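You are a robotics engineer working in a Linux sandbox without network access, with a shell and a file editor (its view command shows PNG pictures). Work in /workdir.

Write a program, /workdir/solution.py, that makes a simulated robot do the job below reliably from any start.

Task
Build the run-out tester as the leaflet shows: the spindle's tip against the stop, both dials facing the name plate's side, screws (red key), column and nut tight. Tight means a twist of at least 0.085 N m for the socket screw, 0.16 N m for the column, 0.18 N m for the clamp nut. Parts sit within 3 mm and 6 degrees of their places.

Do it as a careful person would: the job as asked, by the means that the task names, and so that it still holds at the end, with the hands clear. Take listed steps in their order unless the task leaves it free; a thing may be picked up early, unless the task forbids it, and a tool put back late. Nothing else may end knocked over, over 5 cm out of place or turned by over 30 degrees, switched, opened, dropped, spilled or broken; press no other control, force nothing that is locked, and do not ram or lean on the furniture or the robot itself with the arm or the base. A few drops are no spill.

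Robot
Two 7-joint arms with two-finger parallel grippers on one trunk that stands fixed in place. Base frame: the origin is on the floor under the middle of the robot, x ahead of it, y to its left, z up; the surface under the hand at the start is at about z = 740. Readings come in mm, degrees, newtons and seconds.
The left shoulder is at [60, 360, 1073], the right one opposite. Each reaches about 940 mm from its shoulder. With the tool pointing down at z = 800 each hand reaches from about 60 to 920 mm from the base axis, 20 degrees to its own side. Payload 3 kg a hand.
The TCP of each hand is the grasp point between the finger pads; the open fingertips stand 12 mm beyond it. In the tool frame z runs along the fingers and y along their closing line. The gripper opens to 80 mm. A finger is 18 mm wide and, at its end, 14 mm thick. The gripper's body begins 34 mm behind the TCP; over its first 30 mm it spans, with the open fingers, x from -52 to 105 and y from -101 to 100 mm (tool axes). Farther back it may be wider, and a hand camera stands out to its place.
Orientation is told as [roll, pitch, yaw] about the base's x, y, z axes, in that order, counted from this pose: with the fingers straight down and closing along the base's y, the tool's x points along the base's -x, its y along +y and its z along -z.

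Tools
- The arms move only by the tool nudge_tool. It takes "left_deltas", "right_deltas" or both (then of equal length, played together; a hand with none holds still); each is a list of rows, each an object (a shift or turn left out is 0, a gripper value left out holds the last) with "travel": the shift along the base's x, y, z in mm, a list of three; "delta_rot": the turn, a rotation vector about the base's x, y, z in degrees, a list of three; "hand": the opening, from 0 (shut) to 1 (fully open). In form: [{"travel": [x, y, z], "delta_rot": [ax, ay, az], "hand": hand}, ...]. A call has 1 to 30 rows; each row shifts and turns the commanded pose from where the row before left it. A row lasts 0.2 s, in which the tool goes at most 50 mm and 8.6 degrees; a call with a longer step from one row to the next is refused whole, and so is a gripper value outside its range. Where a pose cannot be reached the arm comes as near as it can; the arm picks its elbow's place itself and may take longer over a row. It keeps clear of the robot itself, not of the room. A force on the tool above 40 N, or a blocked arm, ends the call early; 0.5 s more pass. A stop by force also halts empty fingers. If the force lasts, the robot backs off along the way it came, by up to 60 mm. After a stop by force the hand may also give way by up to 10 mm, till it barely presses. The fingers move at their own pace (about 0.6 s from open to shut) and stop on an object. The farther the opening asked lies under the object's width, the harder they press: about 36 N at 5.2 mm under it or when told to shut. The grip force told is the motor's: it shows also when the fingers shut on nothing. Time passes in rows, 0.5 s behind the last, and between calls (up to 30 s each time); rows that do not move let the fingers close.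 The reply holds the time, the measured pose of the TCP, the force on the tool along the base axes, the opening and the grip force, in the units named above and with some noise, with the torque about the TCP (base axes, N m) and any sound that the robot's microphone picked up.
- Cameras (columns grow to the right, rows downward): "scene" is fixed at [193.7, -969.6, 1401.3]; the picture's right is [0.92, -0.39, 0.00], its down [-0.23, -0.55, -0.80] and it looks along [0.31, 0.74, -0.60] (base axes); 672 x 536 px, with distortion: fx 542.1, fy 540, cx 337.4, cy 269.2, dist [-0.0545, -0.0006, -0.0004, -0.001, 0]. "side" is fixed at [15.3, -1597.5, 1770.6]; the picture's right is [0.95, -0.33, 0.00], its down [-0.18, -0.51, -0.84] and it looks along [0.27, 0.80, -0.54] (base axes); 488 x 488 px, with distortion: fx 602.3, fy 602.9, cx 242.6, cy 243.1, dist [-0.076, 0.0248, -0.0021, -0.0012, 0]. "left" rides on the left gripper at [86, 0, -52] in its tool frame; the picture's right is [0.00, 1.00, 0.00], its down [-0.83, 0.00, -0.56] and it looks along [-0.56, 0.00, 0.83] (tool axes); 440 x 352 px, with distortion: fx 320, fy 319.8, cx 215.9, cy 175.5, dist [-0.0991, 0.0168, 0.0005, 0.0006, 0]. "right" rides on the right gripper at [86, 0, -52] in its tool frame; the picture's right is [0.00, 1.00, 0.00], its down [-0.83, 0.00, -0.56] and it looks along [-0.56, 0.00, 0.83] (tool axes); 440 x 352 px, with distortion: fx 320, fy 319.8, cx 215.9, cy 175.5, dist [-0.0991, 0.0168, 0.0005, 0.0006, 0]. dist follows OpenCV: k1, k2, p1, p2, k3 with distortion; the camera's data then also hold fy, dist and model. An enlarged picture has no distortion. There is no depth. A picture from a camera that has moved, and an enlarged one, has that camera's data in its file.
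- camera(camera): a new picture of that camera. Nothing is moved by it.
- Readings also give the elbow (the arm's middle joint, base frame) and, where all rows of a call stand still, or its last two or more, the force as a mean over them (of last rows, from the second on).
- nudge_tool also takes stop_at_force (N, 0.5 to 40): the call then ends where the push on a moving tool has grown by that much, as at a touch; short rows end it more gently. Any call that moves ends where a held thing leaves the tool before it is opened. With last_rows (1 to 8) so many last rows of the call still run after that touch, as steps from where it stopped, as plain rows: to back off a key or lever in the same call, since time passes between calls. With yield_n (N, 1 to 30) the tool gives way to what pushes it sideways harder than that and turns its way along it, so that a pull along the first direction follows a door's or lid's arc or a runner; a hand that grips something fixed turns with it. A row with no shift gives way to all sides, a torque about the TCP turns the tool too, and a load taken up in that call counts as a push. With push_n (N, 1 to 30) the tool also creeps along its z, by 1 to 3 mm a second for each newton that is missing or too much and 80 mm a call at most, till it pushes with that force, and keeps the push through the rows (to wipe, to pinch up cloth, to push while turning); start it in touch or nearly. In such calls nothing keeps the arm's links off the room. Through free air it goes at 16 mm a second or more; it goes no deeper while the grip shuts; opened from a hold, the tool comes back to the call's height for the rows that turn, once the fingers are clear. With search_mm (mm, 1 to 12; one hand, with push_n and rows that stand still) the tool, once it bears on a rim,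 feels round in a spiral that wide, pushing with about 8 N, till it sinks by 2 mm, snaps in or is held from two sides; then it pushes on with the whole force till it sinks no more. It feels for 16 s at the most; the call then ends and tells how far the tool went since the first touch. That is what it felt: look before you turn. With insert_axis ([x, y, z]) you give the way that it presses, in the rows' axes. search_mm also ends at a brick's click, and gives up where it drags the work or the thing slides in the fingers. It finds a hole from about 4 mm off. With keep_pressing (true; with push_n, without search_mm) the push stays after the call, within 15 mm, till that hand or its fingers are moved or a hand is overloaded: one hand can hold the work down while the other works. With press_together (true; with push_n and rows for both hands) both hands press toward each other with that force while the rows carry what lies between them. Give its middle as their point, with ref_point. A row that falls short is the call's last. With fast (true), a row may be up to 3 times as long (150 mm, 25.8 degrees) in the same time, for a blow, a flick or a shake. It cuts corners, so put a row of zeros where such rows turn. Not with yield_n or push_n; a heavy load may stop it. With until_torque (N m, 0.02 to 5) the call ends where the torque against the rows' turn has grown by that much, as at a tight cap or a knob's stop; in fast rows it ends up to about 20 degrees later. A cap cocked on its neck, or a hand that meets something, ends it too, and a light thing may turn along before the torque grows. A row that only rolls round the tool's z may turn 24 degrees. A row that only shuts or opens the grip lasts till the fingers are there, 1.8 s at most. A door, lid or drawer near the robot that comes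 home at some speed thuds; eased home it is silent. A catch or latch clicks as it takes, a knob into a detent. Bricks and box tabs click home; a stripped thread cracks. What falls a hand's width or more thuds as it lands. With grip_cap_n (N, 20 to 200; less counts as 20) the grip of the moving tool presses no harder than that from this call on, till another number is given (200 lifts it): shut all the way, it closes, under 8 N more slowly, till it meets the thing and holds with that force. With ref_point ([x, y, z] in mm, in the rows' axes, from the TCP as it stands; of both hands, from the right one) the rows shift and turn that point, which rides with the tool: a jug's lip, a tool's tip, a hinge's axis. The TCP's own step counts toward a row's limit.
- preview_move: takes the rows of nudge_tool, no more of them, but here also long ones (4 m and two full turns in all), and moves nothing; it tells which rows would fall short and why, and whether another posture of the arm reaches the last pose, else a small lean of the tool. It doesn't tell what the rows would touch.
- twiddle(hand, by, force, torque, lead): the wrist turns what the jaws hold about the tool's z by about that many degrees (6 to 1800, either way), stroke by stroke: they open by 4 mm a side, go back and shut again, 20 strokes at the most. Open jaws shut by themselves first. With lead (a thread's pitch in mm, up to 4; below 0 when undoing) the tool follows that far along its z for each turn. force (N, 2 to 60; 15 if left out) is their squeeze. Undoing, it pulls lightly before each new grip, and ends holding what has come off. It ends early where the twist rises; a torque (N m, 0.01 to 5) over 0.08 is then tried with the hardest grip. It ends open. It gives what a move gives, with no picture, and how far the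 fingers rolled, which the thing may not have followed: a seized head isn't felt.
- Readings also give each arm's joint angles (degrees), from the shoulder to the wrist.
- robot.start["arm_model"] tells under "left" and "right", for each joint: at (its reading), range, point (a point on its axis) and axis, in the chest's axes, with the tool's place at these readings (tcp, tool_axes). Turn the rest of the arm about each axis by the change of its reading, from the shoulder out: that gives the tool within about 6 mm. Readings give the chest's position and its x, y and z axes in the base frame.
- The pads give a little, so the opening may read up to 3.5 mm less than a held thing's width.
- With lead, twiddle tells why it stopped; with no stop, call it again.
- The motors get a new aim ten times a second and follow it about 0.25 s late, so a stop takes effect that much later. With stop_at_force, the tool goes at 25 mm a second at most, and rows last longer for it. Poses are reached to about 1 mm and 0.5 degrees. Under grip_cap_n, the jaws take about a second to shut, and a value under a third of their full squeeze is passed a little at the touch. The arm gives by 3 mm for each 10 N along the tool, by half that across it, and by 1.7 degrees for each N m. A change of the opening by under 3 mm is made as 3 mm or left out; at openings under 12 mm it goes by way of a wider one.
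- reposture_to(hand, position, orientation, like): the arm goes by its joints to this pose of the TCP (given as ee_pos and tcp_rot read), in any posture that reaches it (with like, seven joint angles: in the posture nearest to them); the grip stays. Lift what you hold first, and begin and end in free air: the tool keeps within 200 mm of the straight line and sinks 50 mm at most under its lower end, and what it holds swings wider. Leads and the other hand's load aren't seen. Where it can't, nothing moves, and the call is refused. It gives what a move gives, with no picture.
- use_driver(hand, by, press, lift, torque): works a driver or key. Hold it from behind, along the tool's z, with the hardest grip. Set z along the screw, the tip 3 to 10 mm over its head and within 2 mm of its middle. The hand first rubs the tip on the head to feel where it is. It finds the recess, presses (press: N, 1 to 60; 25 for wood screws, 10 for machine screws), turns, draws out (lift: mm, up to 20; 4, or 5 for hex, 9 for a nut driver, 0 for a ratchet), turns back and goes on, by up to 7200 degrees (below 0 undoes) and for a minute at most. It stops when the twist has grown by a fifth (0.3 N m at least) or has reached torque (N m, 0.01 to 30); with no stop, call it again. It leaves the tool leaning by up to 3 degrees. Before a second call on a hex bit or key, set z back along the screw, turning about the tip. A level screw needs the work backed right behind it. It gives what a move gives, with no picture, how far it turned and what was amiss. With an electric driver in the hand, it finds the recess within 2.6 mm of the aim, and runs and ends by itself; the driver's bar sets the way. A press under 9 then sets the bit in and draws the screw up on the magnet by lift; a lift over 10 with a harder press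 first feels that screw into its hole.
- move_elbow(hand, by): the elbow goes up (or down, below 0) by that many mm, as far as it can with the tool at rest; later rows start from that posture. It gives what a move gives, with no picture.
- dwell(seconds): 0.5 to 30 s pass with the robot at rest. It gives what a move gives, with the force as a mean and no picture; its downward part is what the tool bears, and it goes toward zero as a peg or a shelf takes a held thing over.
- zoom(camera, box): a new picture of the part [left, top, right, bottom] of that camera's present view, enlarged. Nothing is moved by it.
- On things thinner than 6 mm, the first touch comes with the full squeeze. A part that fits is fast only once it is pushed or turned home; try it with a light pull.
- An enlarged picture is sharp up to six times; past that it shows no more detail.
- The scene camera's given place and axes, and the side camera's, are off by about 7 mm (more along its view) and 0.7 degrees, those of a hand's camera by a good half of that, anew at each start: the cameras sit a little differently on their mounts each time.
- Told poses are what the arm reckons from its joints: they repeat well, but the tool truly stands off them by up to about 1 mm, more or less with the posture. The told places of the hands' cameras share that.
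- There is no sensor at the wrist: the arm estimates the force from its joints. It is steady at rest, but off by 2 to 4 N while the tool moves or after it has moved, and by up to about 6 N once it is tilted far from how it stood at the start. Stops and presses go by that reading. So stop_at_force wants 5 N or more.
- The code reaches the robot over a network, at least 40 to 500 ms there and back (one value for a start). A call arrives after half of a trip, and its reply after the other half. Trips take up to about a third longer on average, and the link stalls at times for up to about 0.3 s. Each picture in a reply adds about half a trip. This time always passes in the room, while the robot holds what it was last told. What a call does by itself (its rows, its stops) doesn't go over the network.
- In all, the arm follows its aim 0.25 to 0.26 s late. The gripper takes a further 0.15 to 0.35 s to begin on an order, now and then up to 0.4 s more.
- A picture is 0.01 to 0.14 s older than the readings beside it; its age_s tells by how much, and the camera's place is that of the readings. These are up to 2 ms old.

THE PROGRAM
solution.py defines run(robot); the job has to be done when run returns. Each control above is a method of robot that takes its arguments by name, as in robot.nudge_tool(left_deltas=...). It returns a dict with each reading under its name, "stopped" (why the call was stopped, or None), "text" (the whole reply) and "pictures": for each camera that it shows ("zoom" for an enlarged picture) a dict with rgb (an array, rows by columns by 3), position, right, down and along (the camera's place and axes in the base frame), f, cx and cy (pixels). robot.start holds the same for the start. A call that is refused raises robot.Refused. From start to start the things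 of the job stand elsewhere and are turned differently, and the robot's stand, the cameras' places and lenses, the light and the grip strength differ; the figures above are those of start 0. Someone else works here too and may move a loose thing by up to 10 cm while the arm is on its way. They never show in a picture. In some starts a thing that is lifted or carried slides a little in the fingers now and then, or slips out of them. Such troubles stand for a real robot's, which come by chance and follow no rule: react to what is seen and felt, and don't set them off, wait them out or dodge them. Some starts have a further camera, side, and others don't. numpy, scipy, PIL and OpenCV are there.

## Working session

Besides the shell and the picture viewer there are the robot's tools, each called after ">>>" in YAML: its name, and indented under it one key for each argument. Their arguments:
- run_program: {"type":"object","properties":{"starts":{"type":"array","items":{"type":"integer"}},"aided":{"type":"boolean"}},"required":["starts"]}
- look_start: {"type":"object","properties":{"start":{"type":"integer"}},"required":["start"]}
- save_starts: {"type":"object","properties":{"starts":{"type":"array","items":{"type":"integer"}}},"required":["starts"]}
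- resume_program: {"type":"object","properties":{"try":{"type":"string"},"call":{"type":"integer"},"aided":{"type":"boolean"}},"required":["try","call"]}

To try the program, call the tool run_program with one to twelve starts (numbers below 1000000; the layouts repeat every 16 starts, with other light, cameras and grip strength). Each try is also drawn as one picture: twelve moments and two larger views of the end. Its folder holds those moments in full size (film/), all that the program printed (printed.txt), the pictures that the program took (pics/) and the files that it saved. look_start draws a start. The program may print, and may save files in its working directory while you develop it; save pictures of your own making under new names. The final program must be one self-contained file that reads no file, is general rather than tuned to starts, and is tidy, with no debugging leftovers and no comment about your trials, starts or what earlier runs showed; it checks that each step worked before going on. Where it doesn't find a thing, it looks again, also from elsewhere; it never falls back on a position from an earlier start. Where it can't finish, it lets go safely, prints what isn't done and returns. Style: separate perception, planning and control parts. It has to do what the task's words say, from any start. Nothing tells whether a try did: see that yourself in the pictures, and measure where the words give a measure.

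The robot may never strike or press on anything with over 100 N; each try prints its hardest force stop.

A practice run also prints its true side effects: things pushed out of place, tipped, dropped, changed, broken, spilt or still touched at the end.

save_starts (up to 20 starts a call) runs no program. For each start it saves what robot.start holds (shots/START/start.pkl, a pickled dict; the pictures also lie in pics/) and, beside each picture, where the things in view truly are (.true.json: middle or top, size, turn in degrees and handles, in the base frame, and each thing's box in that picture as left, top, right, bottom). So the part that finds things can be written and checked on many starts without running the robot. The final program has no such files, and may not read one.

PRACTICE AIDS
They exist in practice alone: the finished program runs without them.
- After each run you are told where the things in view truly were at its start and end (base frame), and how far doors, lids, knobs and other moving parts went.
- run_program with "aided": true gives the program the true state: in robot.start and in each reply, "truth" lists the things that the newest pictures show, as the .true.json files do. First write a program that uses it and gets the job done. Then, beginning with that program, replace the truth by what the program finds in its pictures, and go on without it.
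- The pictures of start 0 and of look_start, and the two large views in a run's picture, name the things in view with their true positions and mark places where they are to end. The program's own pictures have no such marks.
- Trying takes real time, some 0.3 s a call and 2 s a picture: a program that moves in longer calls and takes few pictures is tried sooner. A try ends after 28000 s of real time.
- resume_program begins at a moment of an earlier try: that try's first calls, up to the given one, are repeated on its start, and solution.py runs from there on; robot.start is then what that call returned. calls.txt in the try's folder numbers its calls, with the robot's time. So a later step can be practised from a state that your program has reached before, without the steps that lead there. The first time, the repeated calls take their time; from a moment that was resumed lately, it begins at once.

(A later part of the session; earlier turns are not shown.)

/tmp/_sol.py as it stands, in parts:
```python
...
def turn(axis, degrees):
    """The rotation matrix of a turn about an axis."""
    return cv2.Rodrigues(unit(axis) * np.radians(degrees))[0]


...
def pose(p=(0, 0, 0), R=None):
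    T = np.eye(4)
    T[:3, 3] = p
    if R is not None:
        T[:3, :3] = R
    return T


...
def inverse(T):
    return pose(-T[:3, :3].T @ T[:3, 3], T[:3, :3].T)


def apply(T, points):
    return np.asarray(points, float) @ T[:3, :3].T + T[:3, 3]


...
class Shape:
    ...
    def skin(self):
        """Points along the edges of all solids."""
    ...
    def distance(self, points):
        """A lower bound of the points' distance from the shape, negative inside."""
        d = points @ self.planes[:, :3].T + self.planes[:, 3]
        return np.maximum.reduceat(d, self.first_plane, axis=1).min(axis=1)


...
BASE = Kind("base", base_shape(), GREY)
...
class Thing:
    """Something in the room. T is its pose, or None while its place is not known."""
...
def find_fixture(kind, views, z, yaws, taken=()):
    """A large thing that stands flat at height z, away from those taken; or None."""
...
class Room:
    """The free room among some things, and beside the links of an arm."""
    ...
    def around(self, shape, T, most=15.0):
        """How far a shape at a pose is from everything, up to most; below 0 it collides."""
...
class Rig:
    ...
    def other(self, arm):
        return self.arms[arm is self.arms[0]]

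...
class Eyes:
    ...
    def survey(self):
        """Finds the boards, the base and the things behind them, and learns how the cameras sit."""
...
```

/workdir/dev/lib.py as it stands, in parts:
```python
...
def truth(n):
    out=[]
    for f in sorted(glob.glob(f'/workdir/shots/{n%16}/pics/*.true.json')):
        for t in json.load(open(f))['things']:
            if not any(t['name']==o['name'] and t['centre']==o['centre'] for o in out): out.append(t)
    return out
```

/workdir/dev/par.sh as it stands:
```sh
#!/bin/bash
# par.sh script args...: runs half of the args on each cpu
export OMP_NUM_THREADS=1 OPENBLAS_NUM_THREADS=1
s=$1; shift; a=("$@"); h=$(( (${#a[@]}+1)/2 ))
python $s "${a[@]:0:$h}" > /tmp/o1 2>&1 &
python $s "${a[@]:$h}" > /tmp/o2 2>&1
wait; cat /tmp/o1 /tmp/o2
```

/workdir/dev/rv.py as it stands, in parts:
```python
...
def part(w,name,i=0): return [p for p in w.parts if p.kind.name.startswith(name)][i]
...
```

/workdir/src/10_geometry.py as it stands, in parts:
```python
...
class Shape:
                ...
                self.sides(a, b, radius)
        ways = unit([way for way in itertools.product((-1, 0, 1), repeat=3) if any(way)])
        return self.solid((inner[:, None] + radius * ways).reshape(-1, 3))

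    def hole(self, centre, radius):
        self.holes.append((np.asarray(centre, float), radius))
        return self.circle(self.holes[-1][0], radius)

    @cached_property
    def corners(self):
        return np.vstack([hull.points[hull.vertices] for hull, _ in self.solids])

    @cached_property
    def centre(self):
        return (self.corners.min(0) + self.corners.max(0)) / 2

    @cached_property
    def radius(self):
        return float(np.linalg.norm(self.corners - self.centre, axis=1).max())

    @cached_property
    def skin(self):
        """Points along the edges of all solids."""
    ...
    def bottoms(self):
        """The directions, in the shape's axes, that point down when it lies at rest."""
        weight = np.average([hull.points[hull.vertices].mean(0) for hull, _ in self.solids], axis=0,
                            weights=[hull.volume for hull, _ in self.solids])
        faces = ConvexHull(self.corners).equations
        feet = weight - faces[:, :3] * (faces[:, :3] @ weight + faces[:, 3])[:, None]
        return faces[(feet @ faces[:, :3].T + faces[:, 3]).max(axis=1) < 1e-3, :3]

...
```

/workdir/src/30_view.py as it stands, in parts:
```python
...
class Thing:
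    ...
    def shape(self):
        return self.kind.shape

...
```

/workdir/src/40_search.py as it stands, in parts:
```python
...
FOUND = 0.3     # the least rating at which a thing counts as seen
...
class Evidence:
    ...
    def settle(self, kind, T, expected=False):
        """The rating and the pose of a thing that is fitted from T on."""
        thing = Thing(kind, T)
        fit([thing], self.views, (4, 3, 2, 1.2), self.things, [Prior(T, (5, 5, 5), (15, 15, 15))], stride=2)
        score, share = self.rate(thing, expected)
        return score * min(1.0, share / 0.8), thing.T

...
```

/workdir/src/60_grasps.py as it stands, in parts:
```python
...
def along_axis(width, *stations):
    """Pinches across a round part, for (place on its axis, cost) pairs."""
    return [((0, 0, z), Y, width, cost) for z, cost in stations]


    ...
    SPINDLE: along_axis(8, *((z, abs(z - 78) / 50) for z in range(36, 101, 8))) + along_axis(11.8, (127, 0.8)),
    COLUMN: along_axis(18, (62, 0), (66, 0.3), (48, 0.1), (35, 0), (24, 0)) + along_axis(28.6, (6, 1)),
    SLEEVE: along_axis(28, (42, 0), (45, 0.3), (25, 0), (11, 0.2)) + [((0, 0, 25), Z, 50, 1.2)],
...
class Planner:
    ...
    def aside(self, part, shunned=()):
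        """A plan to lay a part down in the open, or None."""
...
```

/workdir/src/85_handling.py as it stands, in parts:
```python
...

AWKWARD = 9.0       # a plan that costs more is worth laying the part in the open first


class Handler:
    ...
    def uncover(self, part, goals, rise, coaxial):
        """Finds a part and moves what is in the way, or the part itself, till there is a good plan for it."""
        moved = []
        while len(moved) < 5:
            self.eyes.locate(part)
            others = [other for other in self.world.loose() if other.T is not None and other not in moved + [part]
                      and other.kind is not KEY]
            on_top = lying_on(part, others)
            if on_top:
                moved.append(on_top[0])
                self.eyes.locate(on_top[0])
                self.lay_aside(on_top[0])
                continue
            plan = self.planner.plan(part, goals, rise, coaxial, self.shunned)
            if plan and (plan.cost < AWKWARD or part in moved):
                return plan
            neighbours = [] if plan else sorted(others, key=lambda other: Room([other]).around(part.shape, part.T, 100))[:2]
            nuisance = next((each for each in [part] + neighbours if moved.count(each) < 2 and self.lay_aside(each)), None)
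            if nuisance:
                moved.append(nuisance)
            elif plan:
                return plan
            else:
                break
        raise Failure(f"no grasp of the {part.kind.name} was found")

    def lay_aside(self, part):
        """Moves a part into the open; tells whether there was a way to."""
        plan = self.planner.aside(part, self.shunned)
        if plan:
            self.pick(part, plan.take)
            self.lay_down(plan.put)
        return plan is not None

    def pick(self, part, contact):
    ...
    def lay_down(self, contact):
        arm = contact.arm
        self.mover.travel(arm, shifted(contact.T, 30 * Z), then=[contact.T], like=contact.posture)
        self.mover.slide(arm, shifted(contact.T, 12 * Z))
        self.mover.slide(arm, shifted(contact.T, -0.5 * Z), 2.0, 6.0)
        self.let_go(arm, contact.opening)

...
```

```bash
cd /workdir && cat dev/t_fix.py dev/show.py dev/dbg.py dev/why.py; cat src/40_search.py
```

```text
import sys,time; sys.path.insert(0,'dev'); from lib import *
S=load('40'); from sol import *
NAME={'vee block':VEE,'socket screw':SCREW,'guide rod':ROD,'end stop':STOP,'test spindle':SPINDLE,'column':COLUMN,'height sleeve':SLEEVE,'gauge arm':ARM,'thrust washer':WASHER,'clamp nut':NUT,'dial indicator':DIAL}
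def views_of(n):
    d=survey(n); cams={'left':Camera(np.array([86,0,-52.])),'right':Camera(np.array([86,0,-52.]))}
    for l in d['log'][:2]: cams[l['side']].balance(l['pic']['rgb'])
    V=[View(l['pic'],cams[l['side']],[Thing(Kind('hand',hand_shape(round(l['width'])),DARK),l['T'])]) for l in d['log']]
    return d,cams,V
def fixtures(V,cams):
    F=[]
    for kind,z,yaws in ((BASE,BASE_Z,np.arange(0,180,3)),(VEE_BOARD,BOARD_Z,np.arange(0,180,2.5)),(VEE_BOARD,BOARD_Z,np.arange(0,180,2.5))):
        F.append(Thing(kind,find_fixture(kind,V[:2],z,yaws,F)))
    for reaches in ((12,9,7,5,4,3),(4,3,2,1.5,1.2)):
        fit(F,V,reaches,F,[lying_flat(pose([*t.T[:2,3],z],t.T[:3,:3])) for t,z in zip(F,(762,750,750))],list(cams.values()),stride=2)
        F=identify(F[:1],[BASE],V)+identify(F[1:],[VEE_BOARD,GAUGE_BOARD],V)
    return F
def report(n,things,d):
    tr=[t for t in truth(n)+d['truth'] if t['name'] in NAME]; s=''
    for t in things:
        if t.T is None: s+=f' [{t.kind.name} MISSING]'; continue
        c=[u for u in tr if NAME[u['name']] is t.kind]
        if not c: s+=f' {t.kind.name[:4]}?{t.score:.2f}'; continue
        u=min(c,key=lambda u:np.linalg.norm(t.centre-u['centre'])); e=np.linalg.norm(t.centre-u['centre']); tilt=angle_between(t.T[:3,2],Z)
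        if t.kind.flip is X: tilt=min(tilt,180-tilt); u=dict(u,tilt=min(u['tilt'],180-u['tilt']))
        bad=e>3 or abs(tilt-u['tilt'])>7
        s+=f" [{t.kind.name} e{e:.1f} t{tilt:.0f}/{u['tilt']} s{t.score:.2f}]" if bad else f' {t.kind.name[:3]}{t.score:.2f}'
    return s
if __name__=='__main__':
  for n in map(int,sys.argv[1:]):
    t0=time.time(); d,cams,V=views_of(n); F=fixtures(V,cams); t1=time.time()
    things=[Thing(k) for k in PARTS for _ in range(k.count)]
    def hints(kind): return [b.T@T for b in F for k,T in HOLDERS.get(kind,[]) if b.kind is k]
    for b,vs,ks in ((F[1],[V[2],V[4],V[6]],(KEY,VEE,STOP,SPINDLE,ROD,SCREW)),(F[2],[V[3],V[5],V[7]],(ARM,WASHER,DIAL,COLUMN,SLEEVE,NUT))):
        ev=Evidence(vs,F,[t for t in things if t.T is not None])
        ev.find([t for t in things if t.kind in ks],lambda p:(np.abs(apply(inverse(b.T),p)[:,:2])<(240,235)).all(1),hints)
    print(n,report(n,things,d),round(t1-t0),round(time.time()-t1),flush=True)
    pickle.dump(([(t.kind.name,t.T) for t in F+things],[c.mount for c in cams.values()]),open(f'/tmp/fix{n}.pkl','wb'))
import sys; sys.path.insert(0,'dev'); from t_fix import *
ims=[]
KINDS={k.name:k for k in PARTS+(BASE,VEE_BOARD,GAUGE_BOARD)}
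for a in sys.argv[1:]:
    n,name=a.split(':'); n=int(n); d,cams,V=views_of(n); th,mo=pickle.load(open(f'/tmp/fix{n}.pkl','rb'))
    for c,m in zip(cams.values(),mo): c.mount=m
    for v in V: v.place()
    th=[Thing(KINDS[k],T) for k,T in th if T is not None]
    tr=[t for t in truth(n) if t['name'].startswith(name)]
    for u in tr:
        c=np.array(u['centre']); vs=(2,4,6) if c[1]>th[0].T[1,3] else (3,5,7)
        ims+=[draw(V[i],[t for t in th[3:] if np.linalg.norm(t.centre-c)<80],others=th,crop=(c,max(u['size'])*.6+12),size=290) for i in vs]
grid(ims,6)
import sys; sys.path.insert(0,'dev'); from t_fix import *
KINDS={k.name:k for k in PARTS+(BASE,VEE_BOARD,GAUGE_BOARD)}
def setup(n):
    d,cams,V=views_of(n); th,mo=pickle.load(open(f'/tmp/fix{n}.pkl','rb'))
    for c,m in zip(cams.values(),mo): c.mount=m
    for v in V: v.place()
    return V,[Thing(KINDS[k],T) for k,T in th]
if __name__=='__main__':
  ims=[]
  for n,kind,vs,c in ((2,VEE,(2,4,6),None),(0,DIAL,(3,5,7),None)):
    V,th=setup(n); ev=Evidence([V[i] for i in vs],th[:3],[])
    for p in ev.places(kind,lambda p:(np.abs(apply(inverse(th[1+vs[0]%2].T),p)[:,:2])<(240,235)).all(1),4):
        g=ev.guesses(kind,p); r=[ev.settle(kind,T) for s,T in g]
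        print(p.round(),[(round(float(s),2),round(float(f),2),round(angle_between(T[:3,2],Z)),round(angle_between(F[:3,2],Z))) for (s,T),(f,F) in zip(g,r)])
        if max(s for s,T in g)>.7:
          for k in (0,1): ims+=[draw(V[i],[Thing(kind,g[k][1]),Thing(kind,r[k][1])],crop=(p,50),size=250) for i in vs]
  grid(ims,6)
import sys; sys.path.insert(0,'dev'); from t_plan import *
from collections import Counter
def why(n,kind,idx):
    w,arms=world_of(n); P=Planner(w,arms); k=0
    for kd,T,rise,co in SEATS:
        ps=[p for p in w.loose(kd) if p.T is not None]
        if not ps: continue
        part=ps[0]
        if kd is kind:
            if k==idx: break
            k+=1
        part.T=w.base.T@T; w.built.append(part)
    ways=grasps(kind); print('--',n,kind.name,'lowest',apply(part.T,part.shape.corners)[:,2].min().round(1))
    for name,poses,lc,r in (('take',same_poses(kind,part.T),.5,20),('put',same_poses(kind,w.base.T@T),1.6,rise)):
        s=Site(kind,ways,poses,w.things(part),lc,r); C=Counter()
        for g in range(len(ways)):
            if name=='put' and s.least[g]>.5: continue
            ok=any(s.fit(g,p)[0]<np.inf for p in np.flatnonzero(s.bounds[g]<np.inf))
            if ok:
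                G=ways[g].T; C[(ways[g].width,round(G[2,3]),round(angle_between(G[:3,2],-Z)),''.join(a.side[0] for a in arms if s.best(g,a)))]+=1
        print(name,sorted(C)[:28])
for a in sys.argv[1:]:
    n,k,i=a.split(':'); why(int(n),globals()[k],int(i))
# ======================================================================================
# Perception: the search for things whose place is not known
# ======================================================================================

FOUND = 0.3     # the least rating at which a thing counts as seen


def some(items, most):
    """At most so many of the items, evenly picked."""
    return items[np.linspace(0, len(items) - 1, min(len(items), most)).astype(int)]


def directions(count):
    """Unit vectors spread evenly over the sphere."""
    k = np.arange(count) + 0.5
    z = 1 - 2 * k / count
    return np.column_stack([np.sqrt(1 - z * z) * np.cos(2.39996 * k), np.sqrt(1 - z * z) * np.sin(2.39996 * k), z])


def cell_size(kind):
    return 1.0 if kind.shape.radius < 13 else 1.5 if kind.shape.radius < 35 else 2.0


@lru_cache(maxsize=None)
def usual_looks(kind):
    """The mean length of the edges, and the mean area, that a thing shows."""
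    looks = [Looks(kind, kind.shape.centre + 330 * eye, 1.5 * cell_size(kind)) for eye in directions(20)]
    return np.mean([(look.length, look.area) for look in looks], axis=0)


class Looks:
    """How a shape looks from one eye, as points: edges, coloured spots, and a halo of other colours.

    A pattern's score is weights @ values + bias: the more it shows of what is there, the higher."""

    def __init__(self, kind, eye, cell, ceiling=np.inf):
        shape = kind.shape
        edges, tangents = shape.outline(eye)
        flat = (edges - shape.centre) @ frame(eye - shape.centre, X)[:, :2]
        apart = np.sort(np.unique(np.floor(flat / cell), axis=0, return_index=True)[1])
        edges, tangents = edges[apart], tangents[apart]
        spots, normals, colours, areas = shape.face(eye)
        halo = shape.halo(eye, edges, tangents, cell)
        e, s, h = (some(np.flatnonzero(np.abs(points[:, 2]) < ceiling), most) for points, most in
                   ((edges, 110 if shape.radius > 100 else 70), (spots, 36), (halo, 24)))
        self.points = np.vstack([edges[e], spots[s], halo[h]])
        self.tangents, self.normals = tangents[e], normals[s]
        self.colours = DIRECTIONS + np.concatenate([colours[s], np.full(len(h), kind.colour)])
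        self.length, self.area = len(edges) * cell, areas.sum()
        self.weights = np.concatenate([np.full(len(e), 1 / max(len(e), 1)), areas[s] / areas[s].sum(),
                                       np.full(len(h), -1 / max(len(h), 1))]).astype(np.float32)
        self.parts = np.repeat([0, 1, 2], [len(e), len(s), len(h)])

    def scaled(self, kind, power=0.8):
        """The weights and the bias of the score."""
        length, area = (np.array([self.length, self.area]) / usual_looks(kind)) ** power
        return (self.weights * np.array([length, area, 0.4], np.float32)[self.parts]), -0.3 * length - 0.45 * area

    def cells(self, project):
        """The layer and the place of each point, for a projection onto a patch."""
        at = project(self.points)
        along = project(self.points[:len(self.tangents)] + 0.1 * self.tangents) - at[..., :len(self.tangents), :]
        colours = np.broadcast_to(self.colours, (*at.shape[:-2], len(self.colours)))
        return np.concatenate([direction_layer(along), colours], axis=-1), at


def sliding(layers, reach, stride=1):
    """A function that scores a pattern at the shifts within reach (cells) of the layers' middle."""
    reach = np.broadcast_to(reach, 2)
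    windows = np.lib.stride_tricks.sliding_window_view(layers, tuple(2 * reach[::-1] + 1), axis=(1, 2))
    room = np.array(windows.shape[2:0:-1]) - 1
    windows = windows[..., ::stride, ::stride]

    def scores(numbers, cells, weights):
        u, v = np.clip(np.rint(cells).astype(int) + room // 2, 0, room).T
        return (weights @ windows[numbers, v, u].reshape(len(u), -1)).reshape(windows.shape[3:])

    return scores


def distinct(candidates, kind, most, distance, angle):
    """The best of (score, pose) pairs, without those that are much like a better one."""
    kept = []
    for score, T in sorted(candidates, key=lambda c: -c[0]):
        if len(kept) < most and all(d > distance or a > angle for d, a in (unlike(kind, T, K) for _, K in kept)):
            kept.append((score, T))
    return kept


def unlike(kind, A, B):
    """How far apart two poses of a thing are in mm and degrees, as far as it shows."""
    distance = float(np.linalg.norm(apply(A, kind.shape.centre) - apply(B, kind.shape.centre)))
    return distance, min(angle_between(A[:3, 2], C[:3, 2]) if kind.round else gap(A, C)[1] for C in kind.likenesses(B))


def ground_layers(views, z, res):
    """The views redrawn on a level over the whole bench and blended, with the pose of the middle cell."""
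    T = pose((600, 0, z))
    patches = [Patch(view, view.colours(), view.silhouette(view.hands, 14), T, res, (int(750 / res), int(1000 / res)))
               for view in views]
    weights = [patch.valid * np.float32(view.scale(T[:3, 3]) ** 2) for patch, view in zip(patches, views)]
    return (sum(p.layers * w for p, w in zip(patches, weights)) + 0.25e-6) / (sum(weights) + 1e-6), T


def find_fixture(kind, views, z, yaws, taken=()):
    """A large thing that stands flat at height z, away from those taken; or None."""
    res, reach = 4.0, np.array([110, 170])
    layers, middle = ground_layers(views, z, res)
    looks = Looks(kind, 2000 * Z, 12.0, ceiling=50 if kind is LEAFLET else 15)
    x, y = np.meshgrid(*(middle[i, 3] + res * np.arange(-n, n + 1) for i, n in enumerate(reach)))
    free = np.all([np.hypot(x - other.T[0, 3], y - other.T[1, 3]) > 150 for other in taken], axis=0)
    slide, rough = sliding(layers, reach), []
    for yaw in yaws:
        R = turn(Z, yaw)
        scores = free * slide(*looks.cells(lambda p: (p @ R.T)[:, :2] / res), looks.weights)
        k = np.unravel_index(scores.argmax(), scores.shape)
        rough.append((scores[k], pose((x[k], y[k], z), R)))
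    things = [Thing(kind, T, score) for score, T in distinct(rough, kind, 3, 25, 20) if score > 0.5]
    for thing in things:
        fit([thing], views, (14, 9, 6), taken, [lying_flat(thing.T)], stride=2)
        thing.score += np.mean([m.residuals(thing.T)[1].mean() for m in (Matches(view, thing, 5, taken) for view in views)
                                if m.count >= 20] or [0])
    return max(things, key=lambda thing: thing.score, default=None)


def find_cloth(views, beyond):
    """The blue rag that may lie on the bench beyond some x, as a low heap; or None."""
    res = 6.0
    layers, middle = ground_layers(views, TABLE_Z + 35, res)
    blue = cv2.morphologyEx((layers[DIRECTIONS + BLUE] > 0.5).astype(np.uint8), cv2.MORPH_OPEN, np.ones((7, 7), np.uint8))
    labels = cv2.connectedComponents(blue)[1]
    for label in 1 + np.argsort(-np.bincount(labels.ravel())[1:]):
        spread = res * (np.argwhere(labels == label)[:, ::-1] - np.array(blue.shape[::-1]) // 2) + middle[:2, 3]
        centre = spread.mean(0)
        if centre[0] > beyond and len(spread) * res ** 2 > 8000:
            heap = [np.column_stack([share * (spread - centre), np.full(len(spread), z)]) for share, z in ((1, 0), (0.6, 85))]
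            return Thing(Kind("rag", Shape(8, SOFT).solid(np.vstack(heap)), SOFT), pose((*centre, TABLE_Z)))
    return None


def identify(things, kinds, views):
    """Settles which of some oblong things is of which kind, and which way round each lies."""
    def best_way(thing, kind):
        ways = [Thing(kind, thing.T @ spin(Z, yaw)) for yaw in (0, 180)]
        return max(((edge_score(way, views)[0], way) for way in ways), key=lambda rated: rated[0])

    options = [[best_way(thing, kind) for thing, kind in zip(order, kinds)] for order in itertools.permutations(things)]
    return [way for _, way in max(options, key=lambda option: sum(score for score, _ in option))]


@lru_cache(maxsize=None)
def patterns(kind):
    """The kind's patterns in a patch from all sides: (rotation in the patch's axes, bias, layers, cells, weights)."""
    res, radius = cell_size(kind), kind.shape.radius
    if kind.round:
        tilts = np.radians(np.arange(0, 181, 10))
        eyes = np.column_stack([np.sin(tilts), 0 * tilts, np.cos(tilts)])
    else:
        eyes = directions(170)
    rolls = np.array([turn(Z, a) for a in np.linspace(0, 360, int(np.clip(2.2 * radius / res, 24, 60)), endpoint=False)])
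    found = []
    for eye in eyes:
        looks = Looks(kind, kind.shape.centre + 330 * eye, 1.5 * res)
        weights, bias = looks.scaled(kind)
        rotations = rolls @ frame(eye, Z).T

        def project(points):
            q = (points - kind.shape.centre) @ rotations.transpose(0, 2, 1)
            return q[..., :2] * 330 / (330 - q[..., 2:]) / res

        found += [(R, bias, numbers, cells, weights) for R, numbers, cells in zip(rotations, *looks.cells(project))]
    return found


class Evidence:
    """Some views, and what in them is not explained by the things that are already known."""

    def __init__(self, views, fixtures, known):
        self.views, self.things = views, list(fixtures)
        boards = [thing for thing in fixtures if thing.kind.colour == WOOD]
        self.colours = [view.colours(boards) for view in views]
        self.covered = [view.silhouette(view.hands, 3) for view in views]
        for view, colours in zip(views, self.colours):
            self.discount(view, colours, fixtures)
        for thing in known:
            self.explain(thing)

    @staticmethod
    def discount(view, colours, fixtures):
        """Takes out what only looks like a part: the grey fixtures, the base's dark sides, and holes."""
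        colours[view.silhouette([thing for thing in fixtures if thing.kind.colour == GREY], 1), LIGHT] = 0.3
        dark = view.silhouette([thing for thing in fixtures if thing.kind.colour == GREY], 2).astype(np.uint8)
        for thing in fixtures:
            pixels = lambda points: np.rint(view.project(apply(thing.T, points))).astype(np.int32)
            if thing.kind is BASE:
                cv2.fillConvexPoly(dark, pixels(rectangle((-97, 97), (-72, 72), 0)), 0)
            for centre, radius in thing.shape.holes:
                cv2.circle(dark, pixels(centre).tolist(), int(min(radius * view.scale(apply(thing.T, centre)) + 2, 99)), 1, -1)
        colours[dark > 0, DARK] *= 0.3

    def explain(self, thing):
        self.things.append(thing)
        for view, colours in zip(self.views, self.colours):
            colours[view.silhouette([thing], 1), :WOOD] *= 0.2

    def places(self, kind, allowed, most):
        """Where blobs of the kind's colour and size lie, the plainest first."""
        size = np.sqrt(usual_looks(kind)[1])
        found = []
        for view, colours, covered in zip(self.views, self.colours, self.covered):
            sigma = float(np.clip(0.3 * size * view.scale(view.on_level([view.c], BOARD_Z)[0]), 1.5, 40))
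            image = colours[..., kind.colour] * ~covered
            blobs = cv2.GaussianBlur(image, (0, 0), sigma) - cv2.GaussianBlur(image, (0, 0), 3 * sigma)
            v, u = np.nonzero((blobs == cv2.dilate(blobs, np.ones((int(2 * sigma) | 1,) * 2, np.uint8))) & (blobs > 0.05))
            if len(u):
                points = view.on_level(np.column_stack([u, v]), BOARD_Z + (100 if kind is KEY else 8))
                keep = allowed(points)
                found += zip(blobs[v, u][keep], points[keep])
        merged = []
        for strength, point in sorted(found, key=lambda f: -f[0]):
            near = [m for m in merged if np.linalg.norm(m[1] / m[0] - point) < 0.45 * kind.shape.radius + 6]
            if near:
                near[0][:] = near[0][0] + strength, near[0][1] + strength * point
            else:
                merged.append([strength, strength * point])
        return [total / strength for strength, total in sorted(merged, key=lambda m: -m[0])[:most]]

    def patch(self, number, point, res, half):
        """A view's patch that faces its camera; what stands in front of the point's level is blanked out."""
        view = self.views[number]
        patch = Patch(view, self.colours[number], self.covered[number], pose(point, frame(view.eye - point, X)), res, half)
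        sight = patch.points.reshape(-1, 3) - view.eye
        level = view.eye + sight * ((point[2] + 4 - view.eye[2]) / np.minimum(sight[:, 2:], -1e-3))
        patch.blank(~view.sees(level, self.things).reshape(patch.valid.shape))
        return patch

    def guesses(self, kind, point):
        """Rough rated poses of a thing near a point: its patterns are slid over each view, and the views vote."""
        res, shape = cell_size(kind), kind.shape
        reach = 2 * int((0.5 * shape.radius + 14) / res / 2)
        patches = [self.patch(i, point, res, int(shape.radius / res) + reach + 4)
                   for i, view in enumerate(self.views) if view.inside(view.project(point), 3)]
        patches = sorted(patches, key=lambda patch: -patch.valid.mean())[:3]
        if not patches:
            return []
        rotations = np.array([R for R, *_ in patterns(kind)])
        tried = patches[0].T[:3, :3] @ rotations
        signature = lambda R: R[:, :, 2] if kind.round else R.reshape(-1, 9)
        steps = np.arange(-reach, reach + 1, 1.5) * res
        centres = point + np.array(list(itertools.product(steps, steps, steps[::2] * 1.3)))
        centres = centres[(centres[:, 2] > TABLE_Z) & (np.linalg.norm(centres - point, axis=1) < 1.1 * reach * res)]
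        votes = []
        for patch in patches:
            slide = sliding(patch.layers, reach, 2)
            scores = np.array([slide(*pattern).ravel() + np.float32(bias) for _, bias, *pattern in patterns(kind)])
            nearest = cKDTree(signature(patch.T[:3, :3] @ rotations)).query(signature(tried))[1]
            u, v = np.clip(np.rint((patch.cells(centres) + reach) / 2).astype(int), 0, reach).T
            votes.append((scores[nearest], v * (reach + 1) + u))
        hopeful = np.argsort(-sum(scores.max(axis=1) for scores, _ in votes))[:1200]
        lowest = ((shape.corners - shape.centre) @ tried[hopeful, 2].T).min(axis=0)[:, None] + centres[:, 2]
        total = sum(scores[hopeful][:, cell] for scores, cell in votes) / len(votes)
        total -= 0.02 * np.maximum(TABLE_Z - 2 - lowest, 0) + 0.004 * np.maximum(lowest - BOARD_Z - 2, 0)
        best = total.argmax(axis=1)
        rated = [(total[k, best[k]], pose(centres[best[k]], tried[hopeful[k]]) @ pose(-shape.centre))
                 for k in np.argsort(-total.max(axis=1))[:60]]
        return distinct(rated, kind, 7, 4, 17)

    def rate(self, thing, expected=False):
        """How well a thing at its pose explains the views (1 is very well); and how many views' worth show it.

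        A pose that shows more of the thing rates higher, unless the thing is expected to be just there."""
        total = shares = 0.0
        for view, colours in zip(self.views, self.colours):
            matches = Matches(view, thing, 1.0, self.things)
            if matches.count < 4:
                continue
            looks = Looks(thing.kind, apply(inverse(thing.T), view.eye), 1.5 * cell_size(thing.kind))
            weights, bias = looks.scaled(thing.kind, 0.0 if expected else 0.8)
            points = apply(thing.T, looks.points[looks.parts > 0])
            seen = view.sees(points, self.things)
            u, v = np.rint(view.project(points[seen])).astype(int).T
            paint = np.where(looks.parts[looks.parts > 0] == 1, 0.7, 0.1)
            paint[seen] = colours[v, u, looks.colours[seen] - DIRECTIONS]
            upright = np.flatnonzero(np.abs(looks.normals @ thing.T[2, :3]) < 0.1)
            mirrors = upright[looks.colours[upright] == DIRECTIONS + LIGHT]       # they show the bench's colours
            paint[mirrors] = np.maximum(paint[mirrors], 0.55 * (abs(thing.T[2, 2]) > 0.95))
            edges = np.full(len(looks.tangents), 1.6 * matches.residuals(thing.T)[1].mean())
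            total += matches.share * (weights @ np.concatenate([edges, paint]) + bias)
            shares += matches.share
        sunk = max([TABLE_Z - apply(thing.T, thing.shape.corners)[:, 2].min()] +
                   [overlap(thing, other) for other in self.things if other.kind.shape.radius > 100 and not stowed(thing, other)])
        afloat = 0 if expected else min([apply(thing.T, thing.shape.corners)[:, 2].min() - TABLE_Z] +
                                        [-overlap(thing, other) for other in self.things])
        return total / (shares + 1e-9) - 0.08 * max(sunk - 2, 0) - 0.04 * np.clip(afloat - 5, 0, 15), shares

    def settle(self, kind, T, expected=False):
        """The rating and the pose of a thing that is fitted from T on."""
        thing = Thing(kind, T)
        fit([thing], self.views, (4, 3, 2, 1.2), self.things, [Prior(T, (5, 5, 5), (15, 15, 15))], stride=2)
        score, share = self.rate(thing, expected)
        return score * min(1.0, share / 0.8), thing.T

    def polish(self, kind, score, T):
        """Tries turned copies of a fitted pose, for as long as one of them fits better."""
        middle = pose(kind.shape.centre)
        turns = [spin(axis, a) for axis in ((X, Y) if kind.round else (X, Y, Z)) for a in (-25, 25, 180)]
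        turns += [spin(Z, a) for a in (-55, 55, -90, 90, -130, 130) if kind is DIAL]
        while True:
            best = max((self.settle(kind, T @ middle @ S @ inverse(middle)) for S in turns), key=lambda rated: rated[0])
            if best[0] < score + 0.02:
                return score, kind.likenesses(T)[0]
            score, T = best

    def search(self, kind, allowed, hints=(), most=4):
        """Rated poses of things of a kind, the best first. Hints are poses that are likely."""
        rated = [(score + 0.3, T) for score, T in (self.settle(kind, T, True) for T in hints) if score > FOUND]
        if len(rated) < kind.count:
            rough = [guess for point in self.places(kind, allowed, most) for guess in self.guesses(kind, point)]
            fitted = [self.settle(kind, T) for _, T in distinct(rough, kind, 3 * most + 2, 3, 12)]
            apart = distinct(fitted, kind, kind.count + 1, 0.5 * kind.shape.radius, 180)
            rated += [self.polish(kind, *entry) for entry in apart if entry[0] > FOUND - 0.15]
        return rated

    def find(self, things, allowed, hints=lambda kind: (), most=3):
        """Gives poses to as many of the things as it can, to the surest first."""
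        for colour in dict.fromkeys(thing.kind.colour for thing in things):
            for attempt in range(2):
                missing = [thing for thing in things if thing.kind.colour == colour and thing.T is None]
                pool = [(score, kind, T) for kind in dict.fromkeys(thing.kind for thing in missing)
                        for score, T in self.search(kind, allowed, hints(kind), most + kind.count) if score > FOUND]
                if not self.accept(missing, pool):
                    break

    def accept(self, missing, pool):
        """Hands out rated poses, which must not run into each other; tells whether any was taken."""
        taken = False
        while pool:
            score, kind, T = max(pool, key=lambda entry: entry[0] + 0.2 * np.log(entry[1].shape.radius))
            thing = next(thing for thing in missing if thing.kind is kind and thing.T is None)
            thing.T, thing.score, taken = T, score, True
            self.explain(thing)
            wanted = {thing.kind for thing in missing if thing.T is None}
            pool = [(self.rate(Thing(k, P))[0] if overlap(Thing(k, P), thing) > -10 else s, k, P) for s, k, P in pool
                    if k in wanted and overlap(Thing(k, P), thing) < 3]
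            pool = [entry for entry in pool if entry[0] > FOUND]
        return taken


def overlap(thing, other):
    """How deep a thing's corners and skin lie in another thing."""
    if np.linalg.norm(thing.centre - other.centre) > thing.shape.radius + other.shape.radius:
        return -np.inf
    return float(-other.shape.distance(apply(inverse(other.T) @ thing.T, thing.shape.skin[::3])).min())


def stowed(thing, fixture):
    """Whether a thing stands upright over a fixture, so that it may be in a hole or on a peg."""
    return thing.T[2, 2] > 0.98 and thing.kind not in (VEE, ARM, SPINDLE) and thing.centre[2] > fixture.T[2, 3] + 3
```

```bash
cd /workdir && python - <<'E'
import sys; sys.path.insert(0,'dev'); from edit import sub
sub('dev/t_fix.py',("F.append(Thing(kind,find_fixture(kind,V[:2],z,yaws,F)))","""F.append(find_fixture(kind,V[:2],z,yaws,F))
        if kind is BASE:
            u=[t for t in d['truth'] if t['name']=='tester base'][0]; F[0]=Thing(BASE,pose((*u['centre'][:2],762),turn(Z,u['yaw'] if 'yaw' in u else u['turn'])))"""))
sub('src/85_handling.py',("key=lambda other: Room([other]).around(part.shape, part.T, 100))[:2]","key=part.distance_to)[:2]"))
E
python -c "
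import sys; sys.path.insert(0,'dev'); from lib import *
print(truth(3)[0])"; grep -n "class Thing" -A22 src/*.py
```

```text
{'name': 'tester base', 'centre': [383.0, -37.0, 751.0], 'size': [208.0, 158.0, 22.0], 'yaw': 88.0, 'tilt': 0, 'foot_top_z': [740.0, 762.0]}
src/30_view.py:11:class Thing:
src/30_view.py-12-    """Something in the room. T is its pose, or None while its place is not known."""
src/30_view.py-13-    kind: Kind
src/30_view.py-14-    T: np.ndarray = None
src/30_view.py-15-    score: float = 0.0
src/30_view.py-16-
src/30_view.py-17-    @property
src/30_view.py-18-    def shape(self):
src/30_view.py-19-        return self.kind.shape
src/30_view.py-20-
src/30_view.py-21-    @property
src/30_view.py-22-    def centre(self):
src/30_view.py-23-        return apply(self.T, self.shape.centre)
src/30_view.py-24-
src/30_view.py-25-
src/30_view.py-26-def ramp(x, low, high):
src/30_view.py-27-    return np.clip((x - low) / (high - low), 0, 1)
src/30_view.py-28-
src/30_view.py-29-
src/30_view.py-30-def colour_norm(d):
src/30_view.py-31-    """The size of a colour difference, with hue counting more than brightness."""
src/30_view.py-32-    grey = d.mean(axis=-1)
src/30_view.py-33-    return np.sqrt(grey ** 2 + 1.5 * ((d - grey[..., None]) ** 2).sum(axis=-1))
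```

```bash
cd /workdir && python - <<'E'
import sys; sys.path.insert(0,'dev'); from edit import sub
sub('src/30_view.py',("""        return apply(self.T, self.shape.centre)

""","""        return apply(self.T, self.shape.centre)

    def distance_to(self, other):
        return float(other.shape.distance(apply(inverse(other.T) @ self.T, self.shape.skin[::3])).min())

"""))
sub('src/40_search.py',("float(-other.shape.distance(apply(inverse(other.T) @ thing.T, thing.shape.skin[::3])).min())","-thing.distance_to(other)"))
E
mkdir -p data; sed -i 's#/tmp/fix#/workdir/data/fix#g' dev/*.py; time dev/par.sh dev/t_fix.py $(seq 0 15)
```

```text
0  gau1.29 key?1.24 vee0.87 vee0.81 end1.31 was0.96 dia0.85 dia0.83 col0.78 spi1.12 gui1.02 sle0.76 cla0.88 soc0.68 soc0.54 4 23
1  gau1.27 key?0.85 vee0.84 vee0.80 end0.68 was1.28 dia0.88 dia0.61 col1.17 spi0.35 [guide rod e137.4 t89/0 s1.19] sle0.83 cla1.08 soc0.68 soc0.66 4 31
2  gau1.27 key?1.24 vee1.07 vee0.68 end1.23 was0.97 dia0.74 dia0.69 col0.79 spi1.22 gui1.05 sle0.78 cla1.16 soc0.68 soc0.51 5 22
3  gau1.22 key?1.28 vee0.85 vee0.58 end1.26 was0.88 dia0.83 dia0.78 col0.75 spi1.11 gui0.95 sle0.82 cla0.79 soc0.76 soc0.63 4 22
4  gau1.14 key?1.20 vee0.53 vee0.45 end1.17 [washer e1.0 t8/0 s1.31] [dial e4.8 t85/90 s0.77] dia0.64 col0.48 spi1.22 gui0.95 sle0.58 cla0.75 soc0.49 soc0.45 4 22
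5  gau1.25 key?1.36 vee0.91 vee0.76 end1.30 was1.42 dia0.85 dia0.71 col1.22 spi1.11 gui1.11 sle0.75 cla0.73 soc0.91 soc0.85 5 21
6  gau1.16 key?1.31 vee0.77 vee0.65 end1.20 was1.22 dia0.75 dia0.53 col0.74 spi1.10 gui1.04 sle0.65 cla0.91 [socket screw e1.3 t71/81 s0.63] soc0.38 4 22
7  gau1.16 key?1.33 vee0.99 vee0.76 end1.33 was1.32 dia0.66 [dial e7.2 t85/90 s0.57] [column e3.1 t95/95 s0.81] spi1.05 gui1.08 sle0.55 cla0.93 soc0.92 soc0.53 4 23
8  gau1.27 key?1.28 vee0.84 vee0.83 end1.22 was1.24 [dial e3.2 t89/90 s0.74] dia0.74 col0.97 spi1.11 gui1.02 sle0.73 cla1.07 soc0.64 soc0.55 4 25
9  gau1.31 key?1.17 vee0.76 vee0.59 end1.25 was1.47 dia0.88 dia0.86 col0.98 [spindle e6.0 t90/90 s1.12] gui1.01 sle0.61 cla0.94 soc0.73 soc0.49 4 23
10  gau1.25 key?1.35 vee0.87 vee0.77 end1.33 was1.34 dia0.84 [dial e5.4 t96/90 s0.63] col0.69 spi1.10 gui1.06 sle0.70 cla1.08 soc0.57 soc0.56 5 24
11  gau1.32 key?1.24 vee1.13 vee0.64 end1.27 [washer e1.8 t11/0 s1.26] dia0.89 dia0.69 col0.98 spi1.23 gui1.00 sle0.86 cla1.14 soc0.58 [socket screw e1.1 t103/81 s0.49] 4 22
12  gau1.36 key?1.36 vee0.95 vee0.91 end1.25 was1.58 dia0.92 dia0.84 col0.66 spi1.05 gui1.01 sle0.78 cla1.07 soc0.68 soc0.58 4 24
13  gau1.33 key?1.26 vee0.64 vee0.63 end1.14 was1.53 dia1.02 dia0.81 col0.57 spi1.25 gui1.00 sle0.89 cla1.01 [socket screw MISSING] [socket screw MISSING] 4 23
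14  gau1.13 key?1.28 vee0.83 vee0.66 end1.23 was1.31 dia0.71 dia0.68 col0.81 spi1.16 gui0.99 sle0.65 cla0.92 soc0.65 soc0.54 4 26
15  gau1.29 key?1.34 vee0.76 vee0.74 end1.28 was1.38 dia0.94 dia0.85 col0.83 spi1.07 gui1.05 sle0.85 cla0.58 soc0.78 soc0.41 4 22
real	3m42.366s
user	6m59.545s
sys	0m18.337s
```

```bash
cd /workdir && python dev/show.py 1:column 2:socket 13:socket 1:test; python -c "
import sys; sys.path.insert(0,'dev'); from lib import *
for n in (1,2,13):
  for t in truth(n)+survey(n)['truth']:
    if t['name'] in ('socket screw','vee board'): print(n,t)
" | sort -u
```

```text
1 {'name': 'socket screw', 'centre': [331.0, 425.0, 754.0], 'size': [10.0, 10.0, 22.0], 'yaw': -159.0, 'tilt': 81, 'foot_top_z': [746.0, 762.0]}
1 {'name': 'socket screw', 'centre': [384.0, 391.0, 754.0], 'size': [10.0, 10.0, 22.0], 'yaw': 97.0, 'tilt': 81, 'foot_top_z': [746.0, 762.0]}
13 {'name': 'socket screw', 'centre': [467.0, 409.0, 754.0], 'size': [10.0, 10.0, 22.0], 'yaw': 179.0, 'tilt': 81, 'foot_top_z': [746.0, 762.0], 'box': [323, 50, 342, 64]}
13 {'name': 'socket screw', 'centre': [467.0, 409.0, 754.0], 'size': [10.0, 10.0, 22.0], 'yaw': 179.0, 'tilt': 81, 'foot_top_z': [746.0, 762.0]}
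13 {'name': 'socket screw', 'centre': [517.0, 457.0, 744.0], 'size': [10.0, 10.0, 22.0], 'yaw': -83.0, 'tilt': 81, 'foot_top_z': [736.0, 752.0], 'box': [356, 85, 367, 104]}
13 {'name': 'socket screw', 'centre': [517.0, 457.0, 744.0], 'size': [10.0, 10.0, 22.0], 'yaw': -83.0, 'tilt': 81, 'foot_top_z': [736.0, 752.0]}
2 {'name': 'socket screw', 'centre': [443.0, 431.0, 754.0], 'size': [10.0, 10.0, 22.0], 'yaw': 105.0, 'tilt': 81, 'foot_top_z': [746.0, 762.0], 'box': [340, -11, 350, -8]}
2 {'name': 'socket screw', 'centre': [443.0, 431.0, 754.0], 'size': [10.0, 10.0, 22.0], 'yaw': 105.0, 'tilt': 81, 'foot_top_z': [746.0, 762.0]}
2 {'name': 'socket screw', 'centre': [474.0, 384.0, 754.0], 'size': [10.0, 10.0, 22.0], 'yaw': 72.0, 'tilt': 81, 'foot_top_z': [746.0, 762.0], 'box': [277, 2, 302, 26]}
2 {'name': 'socket screw', 'centre': [474.0, 384.0, 754.0], 'size': [10.0, 10.0, 22.0], 'yaw': 72.0, 'tilt': 81, 'foot_top_z': [746.0, 762.0]}
```

View /tmp/m.png

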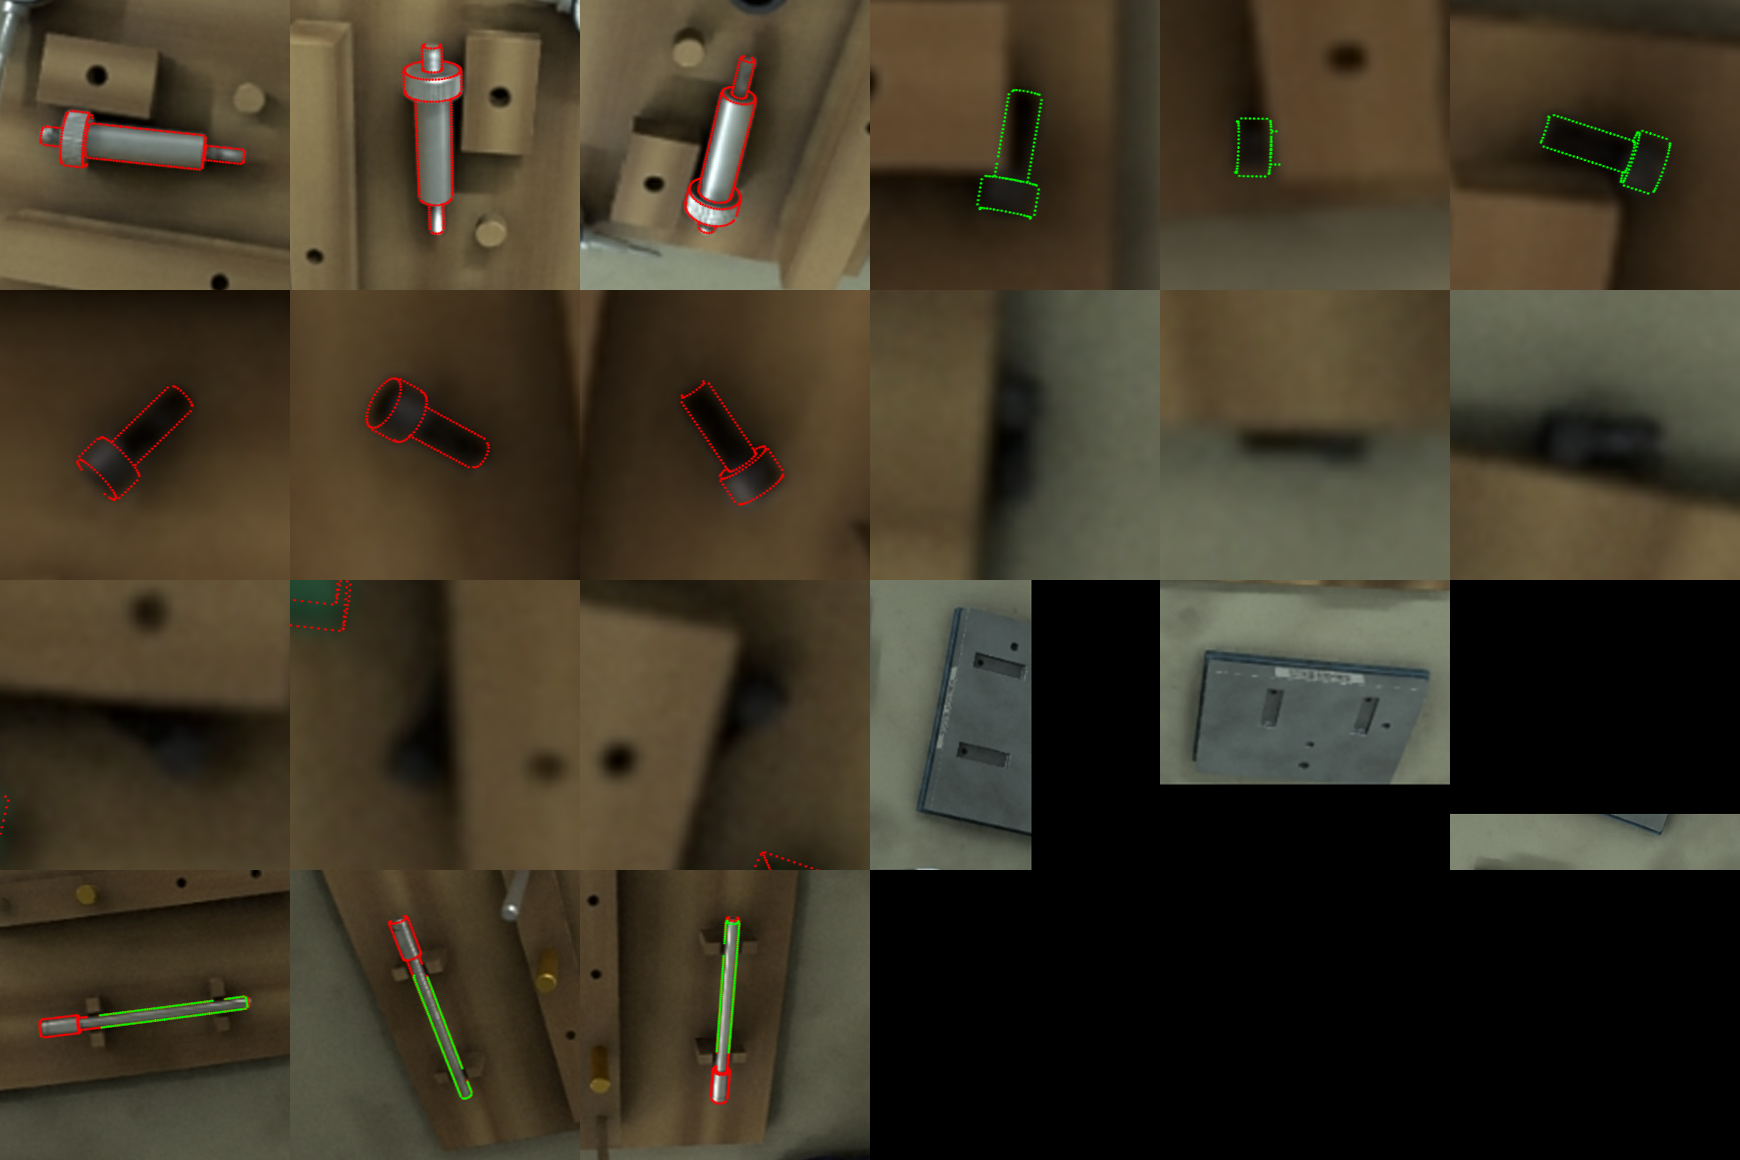

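```bash
cd /workdir && python - <<'E'
import sys; sys.path.insert(0,'dev'); from edit import sub
sub('src/30_view.py',("""        return float(other.shape.distance(apply(inverse(other.T) @ self.T, self.shape.skin[::3])).min())
""","""        points = np.vstack([self.shape.skin[::3], self.shape.cores])
        return float(other.shape.distance(apply(inverse(other.T) @ self.T, points)).min())
"""))
sub('src/10_geometry.py',('''    @cached_property
    def centre(self):''','''    @cached_property
    def cores(self):
        """The middles of the solids."""
        return np.array([hull.points[hull.vertices].mean(0) for hull, _ in self.solids])

    @cached_property
    def centre(self):'''),
('''np.average([hull.points[hull.vertices].mean(0) for hull, _ in self.solids], axis=0,
                            weights=[hull.volume for hull, _ in self.solids])''','''np.average(self.cores, axis=0, weights=[hull.volume for hull, _ in self.solids])'''))
sub('src/40_search.py',("rated = [(score + 0.3, T) for score, T in (self.settle(kind, T, True) for T in hints) if score > FOUND]","rated = [(score + 0.7, T) for score, T in (self.settle(kind, T, True) for T in hints) if score > FOUND]"),
('"""How deep a thing\'s corners and skin lie in another thing."""','"""How deep a thing lies in another."""'))
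sub('src/60_grasps.py',("""along_axis(18, (62, 0), (66, 0.3), (48, 0.1), (35, 0), (24, 0)) + along_axis(28.6, (6, 1)),""",
"""along_axis(18, (62, 0), (66, 0.3), (70, 1), (48, 0.1), (35, 0), (24, 0)) + along_axis(28.6, (6, 1))
    + along_axis(7.6, (84, 2.5)),"""))
sub('src/85_handling.py',("""AWKWARD = 9.0       # a plan that costs more is worth laying the part in the open first
""","""FROM_THE_OPEN = 8.0     # what a plan costs at most for a part that lies in the open
"""),
("""                self.lay_aside(on_top[0])
                continue
            plan = self.planner.plan(part, goals, rise, coaxial, self.shunned)
            if plan and (plan.cost < AWKWARD or part in moved):
                return plan
""","""                self.lay_aside(on_top[0])
                continue
            plan = self.planner.plan(part, goals, rise, coaxial, self.shunned)
            if plan and (plan.cost < FROM_THE_OPEN + 2 or part in moved):
                return plan
            limit = plan.cost - FROM_THE_OPEN if plan else np.inf
"""),
("moved.count(each) < 2 and self.lay_aside(each))","moved.count(each) < 2 and self.lay_aside(each, limit))"),
('''    def lay_aside(self, part):
        """Moves a part into the open; tells whether there was a way to."""
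        plan = self.planner.aside(part, self.shunned)
        if plan:
            self.pick(part, plan.take)
            self.lay_down(plan.put)
        return plan is not None
''','''    def lay_aside(self, part, limit=np.inf):
        """Moves a part into the open; tells whether there was a way to that costs less than limit."""
        plan = self.planner.aside(part, self.shunned)
        if plan is None or plan.cost > limit:
            return False
        self.pick(part, plan.take)
        self.lay_down(plan.put)
        return True
'''),
("neighbours = [] if plan else sorted(others, key=part.distance_to)[:2]","neighbours = [] if plan else [other for other in sorted(others, key=part.distance_to) if part.distance_to(other) < 40]"))
E
export OMP_NUM_THREADS=1; python dev/t_fix.py 1; (C=9 dev/par.sh dev/dry.py $(seq 0 15) > /tmp/dry.txt 2>&1 &) ; (echo "MODE='A'"; cat dev/x_exp.py) > /tmp/x.py; python dev/build.py dev/debug.py /tmp/x.py
```

```text
1  gau1.67 key?0.85 vee0.84 vee0.80 end0.68 was1.28 dia0.88 dia0.61 col1.17 spi0.42 [guide rod e137.4 t89/0 s1.19] sle0.83 cla1.08 soc0.68 soc0.66 4 36
2618 lines
```

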